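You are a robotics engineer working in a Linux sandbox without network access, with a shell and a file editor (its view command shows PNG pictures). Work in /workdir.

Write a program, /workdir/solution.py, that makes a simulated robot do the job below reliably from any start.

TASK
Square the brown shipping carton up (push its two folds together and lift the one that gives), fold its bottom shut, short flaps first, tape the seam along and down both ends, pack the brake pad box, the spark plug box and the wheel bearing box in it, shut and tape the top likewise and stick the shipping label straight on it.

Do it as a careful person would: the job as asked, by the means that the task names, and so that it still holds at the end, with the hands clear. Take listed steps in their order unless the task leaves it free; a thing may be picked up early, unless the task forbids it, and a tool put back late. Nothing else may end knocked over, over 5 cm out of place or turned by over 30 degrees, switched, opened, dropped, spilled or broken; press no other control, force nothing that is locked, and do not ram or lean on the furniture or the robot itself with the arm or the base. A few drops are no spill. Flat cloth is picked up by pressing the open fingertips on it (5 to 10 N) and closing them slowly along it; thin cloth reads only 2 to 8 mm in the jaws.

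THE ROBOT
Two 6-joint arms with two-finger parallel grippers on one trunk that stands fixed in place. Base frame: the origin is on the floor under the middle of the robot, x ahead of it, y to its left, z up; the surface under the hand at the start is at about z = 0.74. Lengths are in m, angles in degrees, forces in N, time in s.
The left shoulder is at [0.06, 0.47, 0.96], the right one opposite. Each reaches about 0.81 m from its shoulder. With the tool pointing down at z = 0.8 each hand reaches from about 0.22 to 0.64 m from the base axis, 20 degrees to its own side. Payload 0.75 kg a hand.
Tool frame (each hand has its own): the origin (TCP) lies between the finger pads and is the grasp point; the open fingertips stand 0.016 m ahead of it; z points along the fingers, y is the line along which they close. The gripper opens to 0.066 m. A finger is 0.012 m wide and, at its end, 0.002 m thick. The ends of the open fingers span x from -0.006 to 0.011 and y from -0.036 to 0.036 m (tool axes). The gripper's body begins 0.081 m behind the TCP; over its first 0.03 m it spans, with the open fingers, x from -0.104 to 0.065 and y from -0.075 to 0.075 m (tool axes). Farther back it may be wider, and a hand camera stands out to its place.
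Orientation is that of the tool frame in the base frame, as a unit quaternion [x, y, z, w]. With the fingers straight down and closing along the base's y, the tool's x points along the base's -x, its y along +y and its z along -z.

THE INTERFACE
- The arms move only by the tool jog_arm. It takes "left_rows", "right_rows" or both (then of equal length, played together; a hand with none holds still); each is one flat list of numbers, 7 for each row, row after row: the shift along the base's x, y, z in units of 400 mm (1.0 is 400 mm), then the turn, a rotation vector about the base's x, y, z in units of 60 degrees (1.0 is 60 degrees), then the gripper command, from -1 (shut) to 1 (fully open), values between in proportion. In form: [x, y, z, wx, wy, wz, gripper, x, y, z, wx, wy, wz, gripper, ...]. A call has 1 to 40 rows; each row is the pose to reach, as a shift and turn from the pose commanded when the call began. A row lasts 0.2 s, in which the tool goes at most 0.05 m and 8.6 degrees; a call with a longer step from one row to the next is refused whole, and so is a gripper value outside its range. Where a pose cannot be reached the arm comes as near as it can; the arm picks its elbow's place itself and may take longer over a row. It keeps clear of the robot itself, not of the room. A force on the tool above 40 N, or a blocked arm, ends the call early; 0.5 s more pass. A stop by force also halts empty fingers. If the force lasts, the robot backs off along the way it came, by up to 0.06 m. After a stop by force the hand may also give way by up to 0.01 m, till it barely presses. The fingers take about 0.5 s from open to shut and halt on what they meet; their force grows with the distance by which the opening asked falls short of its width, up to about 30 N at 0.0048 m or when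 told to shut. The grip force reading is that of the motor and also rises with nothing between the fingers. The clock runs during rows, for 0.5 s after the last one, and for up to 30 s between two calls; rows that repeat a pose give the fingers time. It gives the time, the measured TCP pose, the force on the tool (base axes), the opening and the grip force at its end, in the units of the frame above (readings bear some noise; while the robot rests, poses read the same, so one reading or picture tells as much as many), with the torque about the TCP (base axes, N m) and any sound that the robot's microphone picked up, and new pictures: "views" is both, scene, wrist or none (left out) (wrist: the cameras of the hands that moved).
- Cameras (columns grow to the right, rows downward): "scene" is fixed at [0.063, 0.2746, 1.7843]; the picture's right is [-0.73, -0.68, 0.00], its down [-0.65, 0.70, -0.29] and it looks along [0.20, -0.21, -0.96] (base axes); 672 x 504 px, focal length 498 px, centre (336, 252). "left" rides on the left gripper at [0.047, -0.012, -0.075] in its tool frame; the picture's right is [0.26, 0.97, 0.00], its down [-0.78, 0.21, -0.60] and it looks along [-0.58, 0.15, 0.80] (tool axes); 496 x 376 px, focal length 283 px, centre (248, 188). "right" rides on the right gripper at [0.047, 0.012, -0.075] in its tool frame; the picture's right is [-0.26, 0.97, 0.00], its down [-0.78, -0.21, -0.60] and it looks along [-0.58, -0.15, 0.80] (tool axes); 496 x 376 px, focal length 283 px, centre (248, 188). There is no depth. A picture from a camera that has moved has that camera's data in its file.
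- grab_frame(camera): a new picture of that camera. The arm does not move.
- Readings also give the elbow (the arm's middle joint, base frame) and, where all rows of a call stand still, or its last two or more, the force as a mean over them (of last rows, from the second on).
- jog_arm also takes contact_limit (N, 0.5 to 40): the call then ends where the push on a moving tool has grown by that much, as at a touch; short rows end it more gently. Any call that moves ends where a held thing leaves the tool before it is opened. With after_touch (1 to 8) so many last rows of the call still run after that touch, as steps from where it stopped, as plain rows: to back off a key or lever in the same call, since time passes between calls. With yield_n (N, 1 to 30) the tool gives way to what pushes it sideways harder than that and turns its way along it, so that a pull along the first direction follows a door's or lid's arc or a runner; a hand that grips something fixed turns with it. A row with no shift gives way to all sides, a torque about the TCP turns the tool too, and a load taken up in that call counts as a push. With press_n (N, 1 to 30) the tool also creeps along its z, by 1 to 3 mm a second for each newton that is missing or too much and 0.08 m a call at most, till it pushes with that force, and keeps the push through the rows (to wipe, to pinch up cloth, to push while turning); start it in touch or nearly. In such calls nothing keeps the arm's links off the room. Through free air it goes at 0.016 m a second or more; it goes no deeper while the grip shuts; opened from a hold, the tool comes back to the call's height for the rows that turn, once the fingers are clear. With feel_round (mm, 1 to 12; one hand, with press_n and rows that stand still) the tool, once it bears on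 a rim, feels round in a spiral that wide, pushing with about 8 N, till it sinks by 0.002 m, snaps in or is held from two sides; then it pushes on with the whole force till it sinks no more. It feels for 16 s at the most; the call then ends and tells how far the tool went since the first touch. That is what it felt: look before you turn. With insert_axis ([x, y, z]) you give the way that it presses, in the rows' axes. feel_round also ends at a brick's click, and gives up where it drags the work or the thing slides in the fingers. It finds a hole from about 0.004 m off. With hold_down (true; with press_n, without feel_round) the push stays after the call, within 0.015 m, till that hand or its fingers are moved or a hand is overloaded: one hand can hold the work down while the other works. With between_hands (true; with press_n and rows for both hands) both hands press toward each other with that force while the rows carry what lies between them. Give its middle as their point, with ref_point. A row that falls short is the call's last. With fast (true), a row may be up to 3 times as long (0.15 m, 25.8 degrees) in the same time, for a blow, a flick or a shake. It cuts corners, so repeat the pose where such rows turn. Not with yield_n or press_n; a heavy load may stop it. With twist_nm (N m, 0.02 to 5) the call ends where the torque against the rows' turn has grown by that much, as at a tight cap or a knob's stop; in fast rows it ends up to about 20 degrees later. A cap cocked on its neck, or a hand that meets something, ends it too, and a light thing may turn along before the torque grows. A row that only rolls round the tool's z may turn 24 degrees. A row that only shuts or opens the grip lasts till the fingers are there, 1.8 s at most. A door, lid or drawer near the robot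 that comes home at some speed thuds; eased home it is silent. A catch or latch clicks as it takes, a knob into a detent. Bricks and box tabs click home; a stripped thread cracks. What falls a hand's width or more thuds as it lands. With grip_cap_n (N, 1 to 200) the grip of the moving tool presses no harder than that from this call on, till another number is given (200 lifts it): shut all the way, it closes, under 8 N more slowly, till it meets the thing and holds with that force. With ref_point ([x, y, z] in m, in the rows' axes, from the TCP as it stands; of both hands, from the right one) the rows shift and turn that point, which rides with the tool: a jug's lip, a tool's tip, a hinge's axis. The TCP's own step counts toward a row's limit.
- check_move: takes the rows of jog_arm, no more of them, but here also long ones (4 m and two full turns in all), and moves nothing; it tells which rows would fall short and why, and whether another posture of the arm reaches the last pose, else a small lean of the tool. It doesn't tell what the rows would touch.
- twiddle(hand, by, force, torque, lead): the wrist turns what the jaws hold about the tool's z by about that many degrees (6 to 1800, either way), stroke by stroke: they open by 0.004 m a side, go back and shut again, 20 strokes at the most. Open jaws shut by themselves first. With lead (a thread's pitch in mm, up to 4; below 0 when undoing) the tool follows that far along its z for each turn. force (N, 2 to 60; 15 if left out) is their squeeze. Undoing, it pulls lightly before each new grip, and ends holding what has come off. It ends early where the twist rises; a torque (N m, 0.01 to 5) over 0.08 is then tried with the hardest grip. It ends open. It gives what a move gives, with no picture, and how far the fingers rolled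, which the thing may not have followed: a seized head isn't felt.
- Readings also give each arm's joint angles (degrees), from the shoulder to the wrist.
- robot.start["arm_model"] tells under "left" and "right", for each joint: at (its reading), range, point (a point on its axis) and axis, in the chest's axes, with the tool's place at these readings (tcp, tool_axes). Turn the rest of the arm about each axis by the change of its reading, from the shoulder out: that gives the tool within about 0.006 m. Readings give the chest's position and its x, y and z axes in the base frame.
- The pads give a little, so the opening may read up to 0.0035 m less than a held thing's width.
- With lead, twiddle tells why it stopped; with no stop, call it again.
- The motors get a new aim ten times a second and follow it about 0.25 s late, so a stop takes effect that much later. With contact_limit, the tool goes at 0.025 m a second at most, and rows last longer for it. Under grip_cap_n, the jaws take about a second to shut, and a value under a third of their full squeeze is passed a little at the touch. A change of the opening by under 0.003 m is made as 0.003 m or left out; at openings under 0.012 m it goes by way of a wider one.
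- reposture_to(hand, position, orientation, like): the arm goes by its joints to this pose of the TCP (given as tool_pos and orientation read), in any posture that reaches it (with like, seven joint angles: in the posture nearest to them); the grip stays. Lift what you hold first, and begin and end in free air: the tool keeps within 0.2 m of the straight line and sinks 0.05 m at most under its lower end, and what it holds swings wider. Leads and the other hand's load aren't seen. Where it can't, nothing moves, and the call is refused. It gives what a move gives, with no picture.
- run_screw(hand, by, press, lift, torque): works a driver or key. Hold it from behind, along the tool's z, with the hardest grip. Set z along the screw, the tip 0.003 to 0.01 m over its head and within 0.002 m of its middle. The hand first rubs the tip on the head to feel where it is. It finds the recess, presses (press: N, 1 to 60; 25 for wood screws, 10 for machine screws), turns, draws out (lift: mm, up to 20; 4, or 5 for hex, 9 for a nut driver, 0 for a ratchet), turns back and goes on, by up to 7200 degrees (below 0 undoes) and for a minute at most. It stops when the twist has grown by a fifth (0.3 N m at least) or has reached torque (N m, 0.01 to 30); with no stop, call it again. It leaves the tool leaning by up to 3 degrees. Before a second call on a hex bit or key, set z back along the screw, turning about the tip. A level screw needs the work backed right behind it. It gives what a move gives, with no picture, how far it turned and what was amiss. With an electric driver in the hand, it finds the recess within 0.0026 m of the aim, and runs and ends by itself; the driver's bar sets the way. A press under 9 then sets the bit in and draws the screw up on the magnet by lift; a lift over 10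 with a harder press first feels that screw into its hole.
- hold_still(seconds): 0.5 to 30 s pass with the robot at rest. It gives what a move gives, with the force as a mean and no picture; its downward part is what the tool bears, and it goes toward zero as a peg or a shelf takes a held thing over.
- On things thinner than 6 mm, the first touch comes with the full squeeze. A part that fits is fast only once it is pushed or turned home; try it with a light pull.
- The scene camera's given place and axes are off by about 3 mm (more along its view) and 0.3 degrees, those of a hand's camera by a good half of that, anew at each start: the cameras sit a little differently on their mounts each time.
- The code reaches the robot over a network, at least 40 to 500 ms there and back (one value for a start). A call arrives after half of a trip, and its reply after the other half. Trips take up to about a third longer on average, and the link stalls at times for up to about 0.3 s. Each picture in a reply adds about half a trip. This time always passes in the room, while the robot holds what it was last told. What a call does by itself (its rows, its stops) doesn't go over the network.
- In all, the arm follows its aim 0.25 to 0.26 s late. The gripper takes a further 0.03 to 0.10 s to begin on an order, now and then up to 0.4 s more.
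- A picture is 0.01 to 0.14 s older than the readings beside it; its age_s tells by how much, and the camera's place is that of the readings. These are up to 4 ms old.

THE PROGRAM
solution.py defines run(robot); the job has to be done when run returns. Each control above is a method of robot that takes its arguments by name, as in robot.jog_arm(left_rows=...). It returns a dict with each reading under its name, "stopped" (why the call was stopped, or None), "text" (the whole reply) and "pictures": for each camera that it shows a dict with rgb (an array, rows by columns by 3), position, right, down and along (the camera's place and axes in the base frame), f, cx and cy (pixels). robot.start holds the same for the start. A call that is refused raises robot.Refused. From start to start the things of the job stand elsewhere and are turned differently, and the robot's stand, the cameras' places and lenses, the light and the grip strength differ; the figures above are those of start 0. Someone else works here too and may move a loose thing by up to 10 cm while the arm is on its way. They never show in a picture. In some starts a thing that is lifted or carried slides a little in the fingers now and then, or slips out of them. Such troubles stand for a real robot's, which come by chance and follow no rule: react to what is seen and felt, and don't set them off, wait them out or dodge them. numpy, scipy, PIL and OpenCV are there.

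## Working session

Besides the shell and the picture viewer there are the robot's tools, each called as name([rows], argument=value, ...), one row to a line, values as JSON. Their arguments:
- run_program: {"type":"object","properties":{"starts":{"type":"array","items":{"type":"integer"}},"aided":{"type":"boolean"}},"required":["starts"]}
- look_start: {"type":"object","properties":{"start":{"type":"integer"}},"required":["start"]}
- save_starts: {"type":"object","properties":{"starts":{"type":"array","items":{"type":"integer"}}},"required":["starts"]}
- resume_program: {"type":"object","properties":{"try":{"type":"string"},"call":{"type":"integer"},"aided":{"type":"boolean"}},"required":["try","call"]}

Start 0 reads:
time_s: 0.0
left_tool_pos: [0.3654, 0.4261, 0.9959]
left_orientation: [-0.001, 1.0, 0.002, -0.009]
left_wrist_force: [-0.5, 0.9, 0.3]
left_moment: [0.0, 0.03, 0.0]
left_width: 0.066
left_grasp_force: 0.1
left_joint angles: [8.2, -7.4, 0.0, 110.9, 0.0, 77.7, 8.2]
left_elbow: [0.08, 0.4672, 1.2649]
right_tool_pos: [0.287, 0.0158, 1.0358]
right_orientation: [-0.005, 1.0, -0.005, -0.002]
right_wrist_force: [1.0, 1.3, 1.1]
right_moment: [-0.05, 0.0, -0.01]
right_width: 0.066
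right_grasp_force: 0.0
right_joint angles: [64.9, 48.3, 0.0, 18.1, 0.1, 114.2, 64.4]
right_elbow: [0.172, -0.231, 1.115]
chest position: [0.0, -0.0001, 0.9601]
chest axes: [[1.0, 0.0, 0.0], [0.0, 1.0, 0.0], [0.0, 0.0, 1.0]]
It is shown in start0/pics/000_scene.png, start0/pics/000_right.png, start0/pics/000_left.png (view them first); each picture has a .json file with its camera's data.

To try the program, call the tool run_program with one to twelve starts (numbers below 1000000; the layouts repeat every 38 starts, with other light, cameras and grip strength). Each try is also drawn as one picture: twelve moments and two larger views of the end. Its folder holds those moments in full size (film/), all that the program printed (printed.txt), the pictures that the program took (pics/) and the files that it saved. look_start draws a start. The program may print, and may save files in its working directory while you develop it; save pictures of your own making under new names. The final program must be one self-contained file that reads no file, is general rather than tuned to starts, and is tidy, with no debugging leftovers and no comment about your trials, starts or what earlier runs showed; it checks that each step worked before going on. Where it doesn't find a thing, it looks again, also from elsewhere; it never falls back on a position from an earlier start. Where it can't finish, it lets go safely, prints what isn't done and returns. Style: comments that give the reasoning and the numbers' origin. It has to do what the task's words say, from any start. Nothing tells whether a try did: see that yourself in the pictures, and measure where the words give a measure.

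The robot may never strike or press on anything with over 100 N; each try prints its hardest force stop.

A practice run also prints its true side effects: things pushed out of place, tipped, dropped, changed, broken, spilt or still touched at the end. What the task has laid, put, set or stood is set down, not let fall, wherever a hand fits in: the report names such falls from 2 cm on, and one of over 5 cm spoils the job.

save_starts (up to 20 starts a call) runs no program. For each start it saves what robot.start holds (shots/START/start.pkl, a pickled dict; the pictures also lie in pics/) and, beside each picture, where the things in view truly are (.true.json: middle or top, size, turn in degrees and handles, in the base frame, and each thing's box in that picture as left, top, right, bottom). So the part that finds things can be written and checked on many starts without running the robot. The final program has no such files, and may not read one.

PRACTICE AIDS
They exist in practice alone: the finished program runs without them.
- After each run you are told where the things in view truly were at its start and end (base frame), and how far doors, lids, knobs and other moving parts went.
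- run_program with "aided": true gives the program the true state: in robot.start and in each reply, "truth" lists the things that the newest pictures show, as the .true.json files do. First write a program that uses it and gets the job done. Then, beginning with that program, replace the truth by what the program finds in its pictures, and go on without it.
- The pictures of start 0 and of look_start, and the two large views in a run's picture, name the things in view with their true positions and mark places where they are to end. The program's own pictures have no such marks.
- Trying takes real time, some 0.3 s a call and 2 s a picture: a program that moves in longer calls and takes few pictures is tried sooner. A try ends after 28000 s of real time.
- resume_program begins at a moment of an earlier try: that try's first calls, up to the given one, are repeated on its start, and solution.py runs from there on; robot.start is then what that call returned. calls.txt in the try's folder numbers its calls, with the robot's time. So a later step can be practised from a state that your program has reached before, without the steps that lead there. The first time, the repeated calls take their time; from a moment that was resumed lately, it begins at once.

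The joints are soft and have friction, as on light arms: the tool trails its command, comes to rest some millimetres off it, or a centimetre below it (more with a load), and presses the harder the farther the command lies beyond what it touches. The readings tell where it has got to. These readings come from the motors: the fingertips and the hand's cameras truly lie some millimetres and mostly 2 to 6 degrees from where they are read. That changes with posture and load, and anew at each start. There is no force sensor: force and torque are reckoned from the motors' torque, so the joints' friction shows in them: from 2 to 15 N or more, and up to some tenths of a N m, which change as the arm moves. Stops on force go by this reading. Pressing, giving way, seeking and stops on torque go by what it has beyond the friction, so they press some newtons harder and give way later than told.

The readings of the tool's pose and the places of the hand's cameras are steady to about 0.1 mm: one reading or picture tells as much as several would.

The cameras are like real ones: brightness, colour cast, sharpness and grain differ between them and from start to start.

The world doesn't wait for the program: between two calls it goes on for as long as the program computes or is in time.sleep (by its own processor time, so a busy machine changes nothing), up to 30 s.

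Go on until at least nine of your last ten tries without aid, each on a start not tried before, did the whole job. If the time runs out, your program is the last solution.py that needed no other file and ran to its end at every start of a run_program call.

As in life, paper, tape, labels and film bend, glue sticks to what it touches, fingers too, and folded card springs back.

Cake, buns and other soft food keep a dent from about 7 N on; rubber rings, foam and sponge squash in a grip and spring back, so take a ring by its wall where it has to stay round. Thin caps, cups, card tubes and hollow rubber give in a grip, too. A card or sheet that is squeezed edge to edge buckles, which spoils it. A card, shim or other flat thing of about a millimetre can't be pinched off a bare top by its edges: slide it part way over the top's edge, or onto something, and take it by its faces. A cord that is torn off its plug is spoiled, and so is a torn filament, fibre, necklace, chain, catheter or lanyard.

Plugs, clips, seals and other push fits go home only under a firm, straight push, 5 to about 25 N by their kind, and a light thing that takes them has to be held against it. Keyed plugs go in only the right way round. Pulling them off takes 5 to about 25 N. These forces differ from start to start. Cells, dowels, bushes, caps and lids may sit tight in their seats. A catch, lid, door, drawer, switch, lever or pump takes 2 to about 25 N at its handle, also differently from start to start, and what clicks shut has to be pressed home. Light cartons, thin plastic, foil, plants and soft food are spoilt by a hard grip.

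```bash
cd /workdir; ls -laR . | head -50; cat start0/pics/*.json; nproc; free -g; python3 -V
```

```text
.:
total 16
drwxr-xr-x  4 agent agent 4096 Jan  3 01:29 .
drwxr-xr-x 22 root  root  4096 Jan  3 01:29 ..
drwxr-xr-x  2 agent agent 4096 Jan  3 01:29 pics
drwxr-xr-x  3 agent agent 4096 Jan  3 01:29 start0

./pics:
total 8
drwxr-xr-x 2 agent agent 4096 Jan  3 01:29 .
drwxr-xr-x 4 agent agent 4096 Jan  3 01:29 ..

./start0:
total 12
drwxr-xr-x 3 agent agent 4096 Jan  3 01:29 .
drwxr-xr-x 4 agent agent 4096 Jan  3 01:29 ..
drwxr-xr-x 2 agent agent 4096 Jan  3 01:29 pics

./start0/pics:
total 1088
drwxr-xr-x 2 agent agent   4096 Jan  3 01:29 .
drwxr-xr-x 3 agent agent   4096 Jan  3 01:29 ..
-rw-r--r-- 1 agent agent    197 Jan  1  1970 000_left.json
-rw-r--r-- 1 agent agent 279665 Jan  1  1970 000_left.png
-rw-r--r-- 1 agent agent    198 Jan  1  1970 000_right.json
-rw-r--r-- 1 agent agent 263428 Jan  1  1970 000_right.png
-rw-r--r-- 1 agent agent    198 Jan  1  1970 000_scene.json
-rw-r--r-- 1 agent agent 543137 Jan  1  1970 000_scene.png
{"position": [0.3201, 0.4132, 1.0712], "right": [-0.2577, 0.9662, 0.0075], "down": [0.7862, 0.2052, 0.583], "along": [0.5617, 0.1561, -0.8125], "f": 282.7, "cx": 248.0, "cy": 188.0, "age_s": 0.021}{"position": [0.2393, 0.0279, 1.1115], "right": [0.2456, 0.9693, -0.0112], "down": [0.781, -0.1911, 0.5945], "along": [0.5741, -0.1548, -0.804], "f": 282.7, "cx": 248.0, "cy": 188.0, "age_s": 0.039}{"position": [0.063, 0.2746, 1.7843], "right": [-0.7299, -0.6836, 0.0], "down": [-0.6547, 0.6991, -0.2875], "along": [0.1965, -0.2098, -0.9578], "f": 497.7, "cx": 336.0, "cy": 252.0, "age_s": 0.047}2
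               total        used        free      shared  buff/cache   available
Mem:               3           0           3           0           0           3
Swap:              0           0           0
Python 3.13.15
```

View /workdir/start0/pics/000_scene.png

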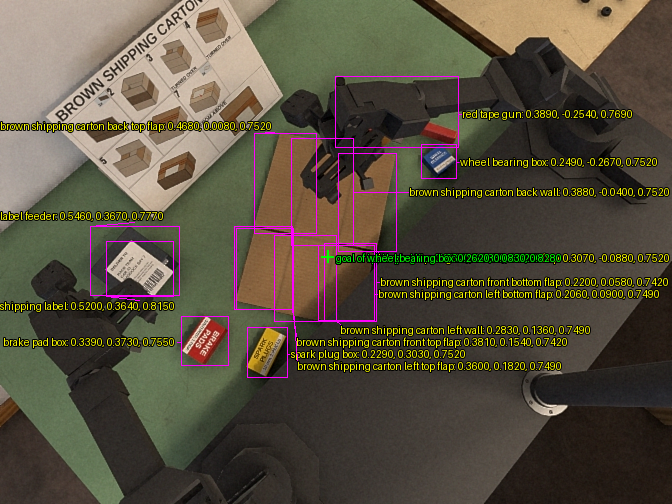

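View /workdir/start0/pics/000_right.png

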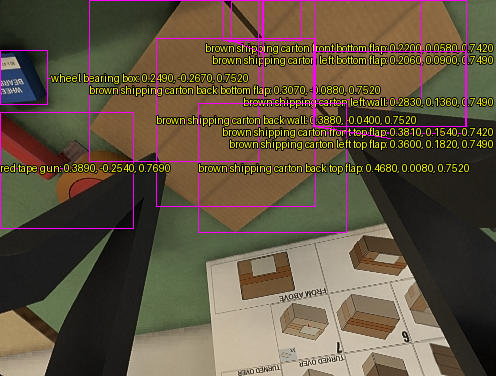

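View /workdir/start0/pics/000_left.png

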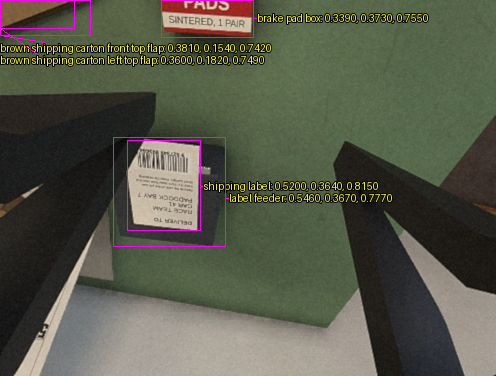

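save_starts(starts=[0,1,2,3,4,5,6,7,8,9,10,11,12,13,14,15,16,17,18,19])

```text
shots/0: start.pkl, pics/000_scene.true.json, pics/000_right.true.json, pics/000_left.true.json
shots/1: start.pkl, pics/000_scene.true.json, pics/000_right.true.json, pics/000_left.true.json
shots/2: start.pkl, pics/000_scene.true.json, pics/000_right.true.json, pics/000_left.true.json
shots/3: start.pkl, pics/000_scene.true.json, pics/000_right.true.json, pics/000_left.true.json
shots/4: start.pkl, pics/000_scene.true.json, pics/000_right.true.json, pics/000_left.true.json
shots/5: start.pkl, pics/000_scene.true.json, pics/000_right.true.json, pics/000_left.true.json
shots/6: start.pkl, pics/000_scene.true.json, pics/000_right.true.json, pics/000_left.true.json
shots/7: start.pkl, pics/000_scene.true.json, pics/000_right.true.json, pics/000_left.true.json
shots/8: start.pkl, pics/000_scene.true.json, pics/000_right.true.json, pics/000_left.true.json
shots/9: start.pkl, pics/000_scene.true.json, pics/000_right.true.json, pics/000_left.true.json
shots/10: start.pkl, pics/000_scene.true.json, pics/000_right.true.json, pics/000_left.true.json
shots/11: start.pkl, pics/000_scene.true.json, pics/000_right.true.json, pics/000_left.true.json
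shots/12: start.pkl, pics/000_scene.true.json, pics/000_right.true.json, pics/000_left.true.json
shots/13: start.pkl, pics/000_scene.true.json, pics/000_right.true.json, pics/000_left.true.json
shots/14: start.pkl, pics/000_scene.true.json, pics/000_right.true.json, pics/000_left.true.json
shots/15: start.pkl, pics/000_scene.true.json, pics/000_right.true.json, pics/000_left.true.json
shots/16: start.pkl, pics/000_scene.true.json, pics/000_right.true.json, pics/000_left.true.json
shots/17: start.pkl, pics/000_scene.true.json, pics/000_right.true.json, pics/000_left.true.json
shots/18: start.pkl, pics/000_scene.true.json, pics/000_right.true.json, pics/000_left.true.json
shots/19: start.pkl, pics/000_scene.true.json, pics/000_right.true.json, pics/000_left.true.json
```

```bash
cd /workdir; ls -R shots | head -40
```

```text
shots:
0
1
10
11
12
13
14
15
16
17
18
19
2
3
4
5
6
7
8
9

shots/0:
pics
start.pkl

shots/0/pics:
000_left.json
000_left.png
000_left.true.json
000_right.json
000_right.png
000_right.true.json
000_scene.json
000_scene.png
000_scene.true.json

shots/1:
pics
start.pkl
```

```bash
cd /workdir; cat shots/0/pics/000_scene.true.json | python3 -m json.tool --compact | fold -w 200; python3 -c "
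import pickle
s=pickle.load(open('shots/0/start.pkl','rb'))
for k,v in s.items():
    if k!='pictures': print(k, repr(v))
print({k:(list(v.keys())) for k,v in s['pictures'].items()})
"; pip list 2>/dev/null
```

```text
{"time_s":0.0,"things":[{"name":"brake pad box","centre":[0.339,0.373,0.755],"size":[0.082,0.052,0.03],"yaw":102.0,"tilt":0,"foot_top_z":[0.74,0.77],"box":[181,316,228,365]},{"name":"brown shipping ca
rton inside","top":[0.262,0.083,0.828],"size":[0.228,0.158],"yaw":-59.0},{"name":"spark plug box","centre":[0.229,0.303,0.752],"size":[0.088,0.044,0.024],"yaw":-72.0,"tilt":0,"foot_top_z":[0.74,0.764]
,"box":[247,327,287,377]},{"name":"wheel bearing box","centre":[0.249,-0.267,0.752],"size":[0.054,0.054,0.024],"yaw":-99.0,"tilt":0,"foot_top_z":[0.74,0.764],"box":[421,144,456,178]},{"name":"shipping
 label","centre":[0.52,0.364,0.815],"size":[0.076,0.114,0.0],"yaw":-82.0,"tilt":0,"foot_top_z":[0.814,0.816],"box":[106,241,173,296]},{"name":"label feeder","centre":[0.546,0.367,0.777],"size":[0.12,0
.118,0.075],"yaw":-82.0,"tilt":0,"foot_top_z":[0.74,0.815],"box":[90,226,179,295]},{"name":"brown shipping carton front bottom flap","centre":[0.22,0.058,0.742],"handles":[[0.17,0.073,0.742]],"moves":
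"turns","axis":[-0.51,0.86,0.0],"pivot":[0.257,0.08,0.742],"now":0.0,"shut_open":[90.0,0.0],"box":[324,243,376,321]},{"name":"brown shipping carton back bottom flap","centre":[0.307,-0.088,0.752],"han
dles":[[0.298,-0.14,0.752]],"moves":"turns","axis":[0.51,-0.86,0.0],"pivot":[0.344,-0.066,0.752],"now":0.0,"shut_open":[90.0,0.0],"box":[338,153,396,251]},{"name":"brown shipping carton left bottom fl
ap","centre":[0.206,0.09,0.749],"handles":[[0.19,0.048,0.75]],"moves":"turns","axis":[0.51,-0.86,0.03],"pivot":[0.243,0.112,0.749],"now":0.0,"shut_open":[90.0,0.0],"box":[318,245,374,320]},{"name":"br
own shipping carton back wall","centre":[0.388,-0.04,0.752],"moves":"turns","axis":[-0.86,-0.51,0.0],"pivot":[0.449,-0.143,0.75],"now":178.0,"shut_open":[90.0,0.0],"box":[291,138,353,245]},{"name":"br
own shipping carton left wall","centre":[0.283,0.136,0.749],"moves":"turns","axis":[-0.86,-0.51,0.0],"pivot":[0.326,0.063,0.75],"now":2.0,"shut_open":[90.0,0.0],"box":[274,235,336,321]},{"name":"brown
 shipping carton front top flap","centre":[0.381,0.154,0.742],"handles":[[0.411,0.172,0.742]],"moves":"turns","axis":[0.51,-0.86,0.0],"pivot":[0.344,0.132,0.742],"now":0.0,"shut_open":[90.0,0.0],"box"
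:[234,226,292,309]},{"name":"brown shipping carton back top flap","centre":[0.468,0.008,0.752],"handles":[[0.498,0.026,0.752]],"moves":"turns","axis":[-0.51,0.86,0.0],"pivot":[0.431,-0.014,0.752],"now
":0.0,"shut_open":[90.0,0.0],"box":[254,133,316,233]},{"name":"brown shipping carton left top flap","centre":[0.36,0.182,0.749],"handles":[[0.39,0.2,0.749]],"moves":"turns","axis":[-0.51,0.86,-0.03],"
pivot":[0.323,0.16,0.749],"now":0.0,"shut_open":[90.0,0.0],"box":[236,228,293,309]},{"name":"red tape gun","centre":[0.389,-0.254,0.769],"size":[0.307,0.125,0.058],"yaw":22.0,"tilt":0,"foot_top_z":[0.
74,0.798],"handles":[[0.309,-0.305,0.769]],"box":[335,76,458,147]}]}
stopped None
text 'time_s: 0.0\nleft_tool_pos: [0.3654, 0.4261, 0.9959]\nleft_orientation: [-0.001, 1.0, 0.002, -0.009]\nleft_wrist_force: [-0.5, 0.9, 0.3]\nleft_moment: [0.0, 0.03, 0.0]\nleft_width: 0.066\nleft_grasp_force: 0.1\nleft_joint angles: [8.2, -7.4, 0.0, 110.9, 0.0, 77.7, 8.2]\nleft_elbow: [0.08, 0.4672, 1.2649]\nright_tool_pos: [0.287, 0.0158, 1.0358]\nright_orientation: [-0.005, 1.0, -0.005, -0.002]\nright_wrist_force: [1.0, 1.3, 1.1]\nright_moment: [-0.05, 0.0, -0.01]\nright_width: 0.066\nright_grasp_force: 0.0\nright_joint angles: [64.9, 48.3, 0.0, 18.1, 0.1, 114.2, 64.4]\nright_elbow: [0.172, -0.231, 1.115]\nchest position: [0.0, -0.0001, 0.9601]\nchest axes: [[1.0, 0.0, 0.0], [0.0, 1.0, 0.0], [0.0, 0.0, 1.0]]'
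time_s 0.0
left_tool_pos [0.3654, 0.4261, 0.9959]
left_orientation [-0.001, 1.0, 0.002, -0.009]
left_wrist_force [-0.5, 0.9, 0.3]
left_moment [0.0, 0.03, 0.0]
left_width 0.066
left_grasp_force 0.1
left_joint angles [8.2, -7.4, 0.0, 110.9, 0.0, 77.7, 8.2]
left_elbow [0.08, 0.4672, 1.2649]
right_tool_pos [0.287, 0.0158, 1.0358]
right_orientation [-0.005, 1.0, -0.005, -0.002]
right_wrist_force [1.0, 1.3, 1.1]
right_moment [-0.05, 0.0, -0.01]
right_width 0.066
right_grasp_force 0.0
right_joint angles [64.9, 48.3, 0.0, 18.1, 0.1, 114.2, 64.4]
right_elbow [0.172, -0.231, 1.115]
chest position [0.0, -0.0001, 0.9601]
chest axes [[1.0, 0.0, 0.0], [0.0, 1.0, 0.0], [0.0, 0.0, 1.0]]
arm_model {'left': {'at': [8.19, -7.41, 0.0, 110.85, -0.03, 77.69, 8.21], 'range': [[-175.0, 175.0], [-104.0, 70.0], [0.0, 0.0], [2.0, 178.0], [-175.0, 175.0], [-105.0, 126.0], [-175.0, 175.0]], 'point': [[0.06, 0.47, -0.0481], [0.06, 0.47, 0.0], [0.06, 0.47, 0.0], [0.0801, 0.4671, 0.3052], [0.2727, 0.4394, 0.2587], [0.3689, 0.4255, 0.2355], [0.3669, 0.4259, 0.1307]], 'axis': [[0.0, 0.0, -1.0], [0.1425, 0.9898, 0.0], [0.0, 0.0, 0.0], [0.1425, 0.9898, 0.0], [-0.9627, 0.1386, 0.2324], [0.1426, 0.9898, 0.0005], [0.0194, -0.0033, 0.9998]], 'slides': [False, False, False, False, False, False, False], 'tcp': [0.3652, 0.4262, 0.0357], 'tool_axes': [[-0.9998, -0.001, 0.0186], [-0.001, 1.0, 0.0033], [-0.0186, 0.0033, -0.9998]]}, 'right': {'at': [64.94, 48.27, 0.0, 18.13, 0.08, 114.25, 64.35], 'range': [[-175.0, 175.0], [-104.0, 70.0], [0.0, 0.0], [2.0, 178.0], [-175.0, 175.0], [-105.0, 126.0], [-175.0, 175.0]], 'point': [[0.06, -0.47, -0.048], [0.06, -0.47, 0.0], [0.06, -0.47, 0.0], [0.1716, -0.2313, 0.1553], [0.2492, -0.0653, 0.2353], [0.288, 0.0178, 0.2754], [0.2874, 0.0167, 0.1706]], 'axis': [[0.0, 0.0, 1.0],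 [-0.9059, 0.4235, 0.0], [0.0, 0.0, 0.0], [-0.9059, 0.4235, 0.0], [0.3881, 0.8301, 0.4004], [-0.9061, 0.423, 0.0013], [-0.0059, -0.0097, -0.9999]], 'slides': [False, False, False, False, False, False, False], 'tcp': [0.2869, 0.0158, 0.0756], 'tool_axes': [[-0.9999, -0.0101, 0.0052], [-0.0102, 0.9999, -0.0096], [-0.0052, -0.0097, -0.9999]]}}
{'scene': ['position', 'right', 'down', 'along', 'f', 'cx', 'cy', 'age_s', 'rgb'], 'right': ['position', 'right', 'down', 'along', 'f', 'cx', 'cy', 'age_s', 'rgb'], 'left': ['position', 'right', 'down', 'along', 'f', 'cx', 'cy', 'age_s', 'rgb']}
```

```bash
cd /workdir; python3 -c "
from PIL import Image
im=Image.open('shots/0/pics/000_scene.png'); im.resize((1344,1008),Image.LANCZOS).save('/tmp/a.png')
"
```

```text
(no output)
```

View /tmp/a.png

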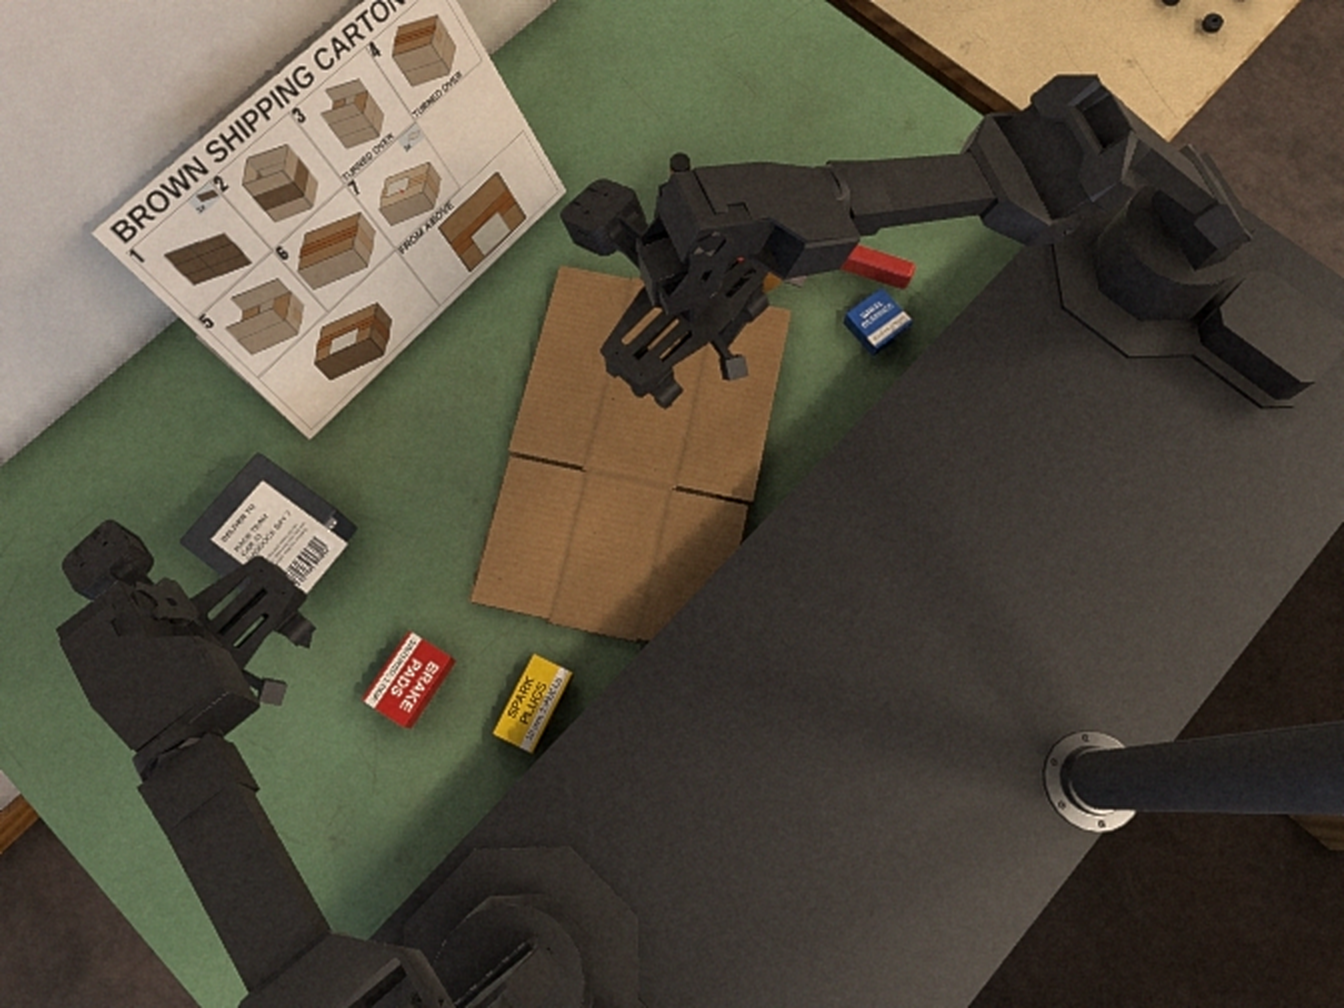

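```bash
cd /workdir; python3 -c "
from PIL import Image
for k in range(2):
    W=Image.new('RGB',(672*3,504*3))
    for i in range(9):
        W.paste(Image.open(f'shots/{k*9+i+1}/pics/000_scene.png'),((i%3)*672,(i//3)*504))
    W.save(f'/tmp/m{k}.png')
"
python3 -c "
import json
for s in range(20):
    t=json.load(open(f'/workdir/shots/{s}/pics/000_scene.true.json'))['things']
    print('---',s)
    for x in t:
        if 'flap' in x['name']: continue
        print('  ',x['name'],x.get('centre',x.get('top')),x.get('size'),x.get('yaw'),x.get('handles',''),x.get('now',''),x.get('pivot',''))
"
```

```text
--- 0
   brake pad box [0.339, 0.373, 0.755] [0.082, 0.052, 0.03] 102.0   
   brown shipping carton inside [0.262, 0.083, 0.828] [0.228, 0.158] -59.0   
   spark plug box [0.229, 0.303, 0.752] [0.088, 0.044, 0.024] -72.0   
   wheel bearing box [0.249, -0.267, 0.752] [0.054, 0.054, 0.024] -99.0   
   shipping label [0.52, 0.364, 0.815] [0.076, 0.114, 0.0] -82.0   
   label feeder [0.546, 0.367, 0.777] [0.12, 0.118, 0.075] -82.0   
   brown shipping carton back wall [0.388, -0.04, 0.752] None None  178.0 [0.449, -0.143, 0.75]
   brown shipping carton left wall [0.283, 0.136, 0.749] None None  2.0 [0.326, 0.063, 0.75]
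   red tape gun [0.389, -0.254, 0.769] [0.307, 0.125, 0.058] 22.0 [[0.309, -0.305, 0.769]]  
--- 1
   brown shipping carton [0.358, 0.055, 0.742] [0.24, 0.101, 0.004] -90.0   
   brake pad box [0.321, 0.306, 0.755] [0.082, 0.052, 0.03] 114.0   
   brown shipping carton inside [0.313, 0.055, 0.828] [0.228, 0.158] -90.0   
   spark plug box [0.223, 0.28, 0.752] [0.088, 0.044, 0.024] -94.0   
   wheel bearing box [0.223, -0.34, 0.752] [0.054, 0.054, 0.024] -84.0   
   shipping label [0.443, 0.305, 0.815] [0.076, 0.114, 0.0] -90.0   
   brown shipping carton back wall [0.358, -0.115, 0.752] None None  178.0 [0.358, -0.235, 0.75]
   label feeder [0.469, 0.305, 0.777] [0.12, 0.118, 0.075] -90.0   
   brown shipping carton left wall [0.358, 0.09, 0.749] None None  2.0 [0.358, 0.005, 0.75]
   red tape gun [0.382, -0.381, 0.769] [0.307, 0.125, 0.058] 10.0 [[0.293, -0.414, 0.769]]  
--- 2
   brown shipping carton [0.414, 0.14, 0.742] [0.24, 0.101, 0.004] -73.0   
   brake pad box [0.331, 0.478, 0.755] [0.082, 0.052, 0.03] 15.0   
   brown shipping carton inside [0.371, 0.127, 0.828] [0.228, 0.158] -73.0   
   spark plug box [0.379, 0.335, 0.752] [0.088, 0.044, 0.024] -84.0   
   wheel bearing box [0.352, -0.208, 0.752] [0.054, 0.054, 0.024] -86.0   
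   shipping label [0.582, 0.318, 0.815] [0.076, 0.114, 0.0] -74.0   
   brown shipping carton back wall [0.464, -0.023, 0.752] None None  178.0 [0.499, -0.137, 0.75]
   brown shipping carton left wall [0.404, 0.173, 0.749] None None  2.0 [0.429, 0.092, 0.75]
   label feeder [0.607, 0.325, 0.777] [0.12, 0.118, 0.075] -74.0   
   red tape gun [0.433, -0.31, 0.769] [0.307, 0.125, 0.058] 10.0 [[0.344, -0.343, 0.769]]  
--- 3
   brake pad box [0.388, 0.351, 0.755] [0.082, 0.052, 0.03] -105.0   
   brown shipping carton inside [0.301, 0.112, 0.828] [0.228, 0.158] -74.0   
   spark plug box [0.284, 0.379, 0.752] [0.088, 0.044, 0.024] -124.0   
   wheel bearing box [0.393, -0.192, 0.752] [0.054, 0.054, 0.024] -75.0   
   shipping label [0.483, 0.412, 0.815] [0.076, 0.114, 0.0] -86.0   
   label feeder [0.509, 0.414, 0.777] [0.12, 0.118, 0.075] -86.0   
   brown shipping carton back wall [0.391, -0.039, 0.752] None None  178.0 [0.424, -0.154, 0.75]
   brown shipping carton left wall [0.334, 0.158, 0.749] None None  2.0 [0.357, 0.077, 0.75]
--- 4
   brown shipping carton [0.408, 0.005, 0.742] [0.24, 0.101, 0.004] -90.0   
   brake pad box [0.39, 0.344, 0.755] [0.082, 0.052, 0.03] -141.0   
   brown shipping carton inside [0.363, 0.005, 0.828] [0.228, 0.158] -90.0   
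   spark plug box [0.311, 0.182, 0.752] [0.088, 0.044, 0.024] -171.0   
   wheel bearing box [0.273, -0.39, 0.752] [0.054, 0.054, 0.024] -84.0   
   shipping label [0.493, 0.255, 0.815] [0.076, 0.114, 0.0] -90.0   
   label feeder [0.519, 0.255, 0.777] [0.12, 0.118, 0.075] -90.0   
   brown shipping carton back wall [0.408, -0.165, 0.752] None None  178.0 [0.408, -0.285, 0.75]
   brown shipping carton left wall [0.408, 0.04, 0.749] None None  2.0 [0.408, -0.045, 0.75]
   red tape gun [0.432, -0.431, 0.769] [0.307, 0.125, 0.058] 10.0 [[0.343, -0.464, 0.769]]  
--- 5
   brown shipping carton [0.406, 0.017, 0.742] [0.24, 0.101, 0.004] -79.0   
   brake pad box [0.388, 0.237, 0.755] [0.082, 0.052, 0.03] -174.0   
   brown shipping carton inside [0.362, 0.008, 0.828] [0.228, 0.158] -79.0   
   spark plug box [0.445, 0.405, 0.752] [0.088, 0.044, 0.024] -175.0   
   wheel bearing box [0.268, -0.285, 0.752] [0.054, 0.054, 0.024] -103.0   
   shipping label [0.564, 0.279, 0.815] [0.076, 0.114, 0.0] -98.0   
   brown shipping carton back wall [0.438, -0.15, 0.752] None None  178.0 [0.461, -0.268, 0.75]
   brown shipping carton left wall [0.399, 0.051, 0.749] None None  2.0 [0.415, -0.032, 0.75]
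   label feeder [0.59, 0.276, 0.777] [0.12, 0.118, 0.075] -98.0   
   red tape gun [0.412, -0.431, 0.769] [0.307, 0.125, 0.058] 19.0 [[0.329, -0.477, 0.769]]  
--- 6
   brown shipping carton [0.431, 0.153, 0.742] [0.24, 0.101, 0.004] -81.0   
   brake pad box [0.403, 0.4, 0.755] [0.082, 0.052, 0.03] -114.0   
   brown shipping carton inside [0.387, 0.146, 0.828] [0.228, 0.158] -81.0   
   spark plug box [0.28, 0.401, 0.752] [0.088, 0.044, 0.024] -78.0   
   wheel bearing box [0.276, -0.197, 0.752] [0.054, 0.054, 0.024] -74.0   
   shipping label [0.559, 0.395, 0.815] [0.076, 0.114, 0.0] -121.0   
   brown shipping carton back wall [0.458, -0.015, 0.752] None None  178.0 [0.476, -0.133, 0.75]
   brown shipping carton left wall [0.426, 0.188, 0.749] None None  2.0 [0.439, 0.104, 0.75]
   label feeder [0.581, 0.382, 0.777] [0.12, 0.118, 0.075] -121.0   
   red tape gun [0.433, -0.255, 0.769] [0.307, 0.125, 0.058] 12.0 [[0.345, -0.291, 0.769]]  
--- 7
   brown shipping carton [0.458, 0.055, 0.742] [0.24, 0.101, 0.004] -90.0   
   brake pad box [0.442, 0.303, 0.755] [0.082, 0.052, 0.03] 40.0   
   brown shipping carton inside [0.413, 0.055, 0.828] [0.228, 0.158] -90.0   
   spark plug box [0.332, 0.224, 0.752] [0.088, 0.044, 0.024] 38.0   
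   wheel bearing box [0.323, -0.34, 0.752] [0.054, 0.054, 0.024] -84.0   
   shipping label [0.543, 0.305, 0.815] [0.076, 0.114, 0.0] -90.0   
   brown shipping carton back wall [0.458, -0.115, 0.752] None None  178.0 [0.458, -0.235, 0.75]
   brown shipping carton left wall [0.458, 0.09, 0.749] None None  2.0 [0.458, 0.005, 0.75]
   label feeder [0.569, 0.305, 0.777] [0.12, 0.118, 0.075] -90.0   
   red tape gun [0.482, -0.381, 0.769] [0.307, 0.125, 0.058] 10.0 [[0.393, -0.414, 0.769]]  
--- 8
   brown shipping carton [0.458, 0.105, 0.742] [0.24, 0.101, 0.004] -90.0   
   brake pad box [0.38, 0.299, 0.755] [0.082, 0.052, 0.03] 151.0   
   brown shipping carton inside [0.413, 0.105, 0.828] [0.228, 0.158] -90.0   
   spark plug box [0.537, 0.257, 0.752] [0.088, 0.044, 0.024] 174.0   
   wheel bearing box [0.323, -0.29, 0.752] [0.054, 0.054, 0.024] -84.0   
   shipping label [0.543, 0.355, 0.815] [0.076, 0.114, 0.0] -90.0   
   brown shipping carton back wall [0.458, -0.065, 0.752] None None  178.0 [0.458, -0.185, 0.75]
   label feeder [0.569, 0.355, 0.777] [0.12, 0.118, 0.075] -90.0   
   brown shipping carton left wall [0.458, 0.14, 0.749] None None  2.0 [0.458, 0.055, 0.75]
   red tape gun [0.482, -0.331, 0.769] [0.307, 0.125, 0.058] 10.0 [[0.393, -0.364, 0.769]]  
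--- 9
   brown shipping carton [0.363, 0.169, 0.742] [0.24, 0.101, 0.004] -78.0   
   brake pad box [0.427, 0.396, 0.755] [0.082, 0.052, 0.03] -38.0   
   brown shipping carton inside [0.32, 0.16, 0.828] [0.228, 0.158] -78.0   
   spark plug box [0.311, 0.361, 0.752] [0.088, 0.044, 0.024] 68.0   
   wheel bearing box [0.264, -0.198, 0.752] [0.054, 0.054, 0.024] -86.0   
   shipping label [0.559, 0.378, 0.815] [0.076, 0.114, 0.0] -97.0   
   brown shipping carton back wall [0.398, 0.003, 0.752] None None  178.0 [0.422, -0.115, 0.75]
   label feeder [0.585, 0.374, 0.777] [0.12, 0.118, 0.075] -97.0   
   brown shipping carton left wall [0.356, 0.203, 0.749] None None  2.0 [0.374, 0.12, 0.75]
--- 10
   brown shipping carton [0.358, 0.055, 0.742] [0.24, 0.101, 0.004] -90.0   
   brake pad box [0.29, 0.387, 0.755] [0.082, 0.052, 0.03] 132.0   
   brown shipping carton inside [0.313, 0.055, 0.828] [0.228, 0.158] -90.0   
   spark plug box [0.238, 0.231, 0.752] [0.088, 0.044, 0.024] -105.0   
   wheel bearing box [0.223, -0.34, 0.752] [0.054, 0.054, 0.024] -84.0   
   shipping label [0.443, 0.305, 0.815] [0.076, 0.114, 0.0] -90.0   
   label feeder [0.469, 0.305, 0.777] [0.12, 0.118, 0.075] -90.0   
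   brown shipping carton back wall [0.358, -0.115, 0.752] None None  178.0 [0.358, -0.235, 0.75]
   brown shipping carton left wall [0.358, 0.09, 0.749] None None  2.0 [0.358, 0.005, 0.75]
--- 11
   brown shipping carton [0.467, 0.089, 0.742] [0.24, 0.101, 0.004] -84.0   
   brake pad box [0.273, 0.246, 0.755] [0.082, 0.052, 0.03] 2.0   
   brown shipping carton inside [0.422, 0.084, 0.828] [0.228, 0.158] -84.0   
   spark plug box [0.362, 0.314, 0.752] [0.088, 0.044, 0.024] 78.0   
   wheel bearing box [0.254, -0.192, 0.752] [0.054, 0.054, 0.024] -86.0   
   shipping label [0.523, 0.311, 0.815] [0.076, 0.114, 0.0] -73.0   
   brown shipping carton back wall [0.485, -0.08, 0.752] None None  178.0 [0.498, -0.199, 0.75]
   brown shipping carton left wall [0.463, 0.124, 0.749] None None  2.0 [0.472, 0.04, 0.75]
   label feeder [0.548, 0.319, 0.777] [0.12, 0.118, 0.075] -73.0   
--- 12
   brown shipping carton [0.458, 0.155, 0.742] [0.24, 0.101, 0.004] -90.0   
   brake pad box [0.421, 0.425, 0.755] [0.082, 0.052, 0.03] 24.0   
   brown shipping carton inside [0.413, 0.155, 0.828] [0.228, 0.158] -90.0   
   spark plug box [0.36, 0.321, 0.752] [0.088, 0.044, 0.024] 157.0   
   wheel bearing box [0.323, -0.24, 0.752] [0.054, 0.054, 0.024] -84.0   
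   shipping label [0.543, 0.405, 0.815] [0.076, 0.114, 0.0] -90.0   
   label feeder [0.569, 0.405, 0.777] [0.12, 0.118, 0.075] -90.0   
   brown shipping carton back wall [0.458, -0.015, 0.752] None None  178.0 [0.458, -0.135, 0.75]
   brown shipping carton left wall [0.458, 0.19, 0.749] None None  2.0 [0.458, 0.105, 0.75]
   red tape gun [0.482, -0.281, 0.769] [0.307, 0.125, 0.058] 10.0 [[0.393, -0.314, 0.769]]  
--- 13
   brake pad box [0.311, 0.379, 0.755] [0.082, 0.052, 0.03] -103.0   
   brown shipping carton inside [0.398, 0.189, 0.828] [0.228, 0.158] -111.0   
   spark plug box [0.422, 0.384, 0.752] [0.088, 0.044, 0.024] -55.0   
   wheel bearing box [0.338, -0.188, 0.752] [0.054, 0.054, 0.024] -70.0   
   shipping label [0.536, 0.42, 0.815] [0.076, 0.114, 0.0] -80.0   
   brown shipping carton back wall [0.379, 0.014, 0.752] None None  178.0 [0.336, -0.098, 0.75]
   label feeder [0.562, 0.425, 0.777] [0.12, 0.118, 0.075] -80.0   
   brown shipping carton left wall [0.452, 0.205, 0.749] None None  2.0 [0.422, 0.126, 0.75]
   leaflet [0.687, 0.041, 0.873] [0.42, 0.193, 0.265] -96.0   
--- 14
   brown shipping carton [0.408, 0.105, 0.742] [0.24, 0.101, 0.004] -90.0   
   brake pad box [0.298, 0.289, 0.755] [0.082, 0.052, 0.03] -132.0   
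   brown shipping carton inside [0.363, 0.105, 0.828] [0.228, 0.158] -90.0   
   spark plug box [0.37, 0.435, 0.752] [0.088, 0.044, 0.024] 118.0   
   wheel bearing box [0.273, -0.29, 0.752] [0.054, 0.054, 0.024] -84.0   
   shipping label [0.493, 0.355, 0.815] [0.076, 0.114, 0.0] -90.0   
   label feeder [0.519, 0.355, 0.777] [0.12, 0.118, 0.075] -90.0   
   brown shipping carton back wall [0.408, -0.065, 0.752] None None  178.0 [0.408, -0.185, 0.75]
   brown shipping carton left wall [0.408, 0.14, 0.749] None None  2.0 [0.408, 0.055, 0.75]
   red tape gun [0.432, -0.331, 0.769] [0.307, 0.125, 0.058] 10.0 [[0.343, -0.364, 0.769]]  
--- 15
   brown shipping carton [0.39, 0.095, 0.742] [0.24, 0.101, 0.004] -96.0   
   brake pad box [0.329, 0.313, 0.755] [0.082, 0.052, 0.03] 76.0   
   brown shipping carton inside [0.345, 0.1, 0.828] [0.228, 0.158] -96.0   
   spark plug box [0.344, 0.45, 0.752] [0.088, 0.044, 0.024] 179.0   
   wheel bearing box [0.223, -0.29, 0.752] [0.054, 0.054, 0.024] -84.0   
   shipping label [0.443, 0.355, 0.815] [0.076, 0.114, 0.0] -90.0   
   label feeder [0.469, 0.355, 0.777] [0.12, 0.118, 0.075] -90.0   
   brown shipping carton back wall [0.371, -0.074, 0.752] None None  178.0 [0.358, -0.193, 0.75]
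   brown shipping carton left wall [0.393, 0.13, 0.749] None None  2.0 [0.384, 0.045, 0.75]
--- 16
   brake pad box [0.445, 0.274, 0.755] [0.082, 0.052, 0.03] -155.0   
   brown shipping carton inside [0.387, -0.012, 0.828] [0.228, 0.158] -70.0   
   spark plug box [0.351, 0.333, 0.752] [0.088, 0.044, 0.024] -84.0   
   wheel bearing box [0.328, -0.313, 0.752] [0.054, 0.054, 0.024] -68.0   
   shipping label [0.563, 0.283, 0.815] [0.076, 0.114, 0.0] -114.0   
   label feeder [0.587, 0.273, 0.777] [0.12, 0.118, 0.075] -114.0   
   brown shipping carton left wall [0.417, 0.036, 0.749] None None  2.0 [0.446, -0.044, 0.75]
   brown shipping carton back wall [0.486, -0.157, 0.752] None None  178.0 [0.527, -0.27, 0.75]
--- 17
   brake pad box [0.321, 0.48, 0.755] [0.082, 0.052, 0.03] -113.0   
   brown shipping carton inside [0.43, 0.153, 0.828] [0.228, 0.158] -108.0   
   spark plug box [0.288, 0.285, 0.752] [0.088, 0.044, 0.024] 179.0   
   wheel bearing box [0.324, -0.16, 0.752] [0.054, 0.054, 0.024] -89.0   
   shipping label [0.542, 0.401, 0.815] [0.076, 0.114, 0.0] -62.0   
   brown shipping carton back wall [0.421, -0.022, 0.752] None None  178.0 [0.385, -0.136, 0.75]
   label feeder [0.565, 0.413, 0.777] [0.12, 0.118, 0.075] -62.0   
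   brown shipping carton left wall [0.483, 0.173, 0.749] None None  2.0 [0.457, 0.092, 0.75]
   red tape gun [0.471, -0.281, 0.769] [0.307, 0.125, 0.058] 4.0 [[0.379, -0.305, 0.769]]  
--- 18
   brown shipping carton [0.358, 0.105, 0.742] [0.24, 0.101, 0.004] -90.0   
   brake pad box [0.309, 0.423, 0.755] [0.082, 0.052, 0.03] 10.0   
   brown shipping carton inside [0.313, 0.105, 0.828] [0.228, 0.158] -90.0   
   spark plug box [0.343, 0.31, 0.752] [0.088, 0.044, 0.024] -13.0   
   wheel bearing box [0.223, -0.29, 0.752] [0.054, 0.054, 0.024] -84.0   
   shipping label [0.443, 0.355, 0.815] [0.076, 0.114, 0.0] -90.0   
   brown shipping carton back wall [0.358, -0.065, 0.752] None None  178.0 [0.358, -0.185, 0.75]
   label feeder [0.469, 0.355, 0.777] [0.12, 0.118, 0.075] -90.0   
   brown shipping carton left wall [0.358, 0.14, 0.749] None None  2.0 [0.358, 0.055, 0.75]
   red tape gun [0.382, -0.331, 0.769] [0.307, 0.125, 0.058] 10.0 [[0.293, -0.364, 0.769]]  
--- 19
   brown shipping carton [0.472, 0.061, 0.742] [0.24, 0.101, 0.004] -95.0   
   brake pad box [0.472, 0.379, 0.755] [0.082, 0.052, 0.03] 12.0   
   brown shipping carton inside [0.427, 0.065, 0.828] [0.228, 0.158] -95.0   
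   spark plug box [0.432, 0.237, 0.752] [0.088, 0.044, 0.024] 8.0   
   wheel bearing box [0.352, -0.304, 0.752] [0.054, 0.054, 0.024] -72.0   
   shipping label [0.637, 0.376, 0.815] [0.076, 0.114, 0.0] -71.0   
   brown shipping carton back wall [0.458, -0.108, 0.752] None None  178.0 [0.448, -0.228, 0.75]
   brown shipping carton left wall [0.475, 0.096, 0.749] None None  2.0 [0.468, 0.011, 0.75]
   red tape gun [0.577, -0.31, 0.769] [0.307, 0.125, 0.058] 22.0 [[0.497, -0.362, 0.769]]  
```

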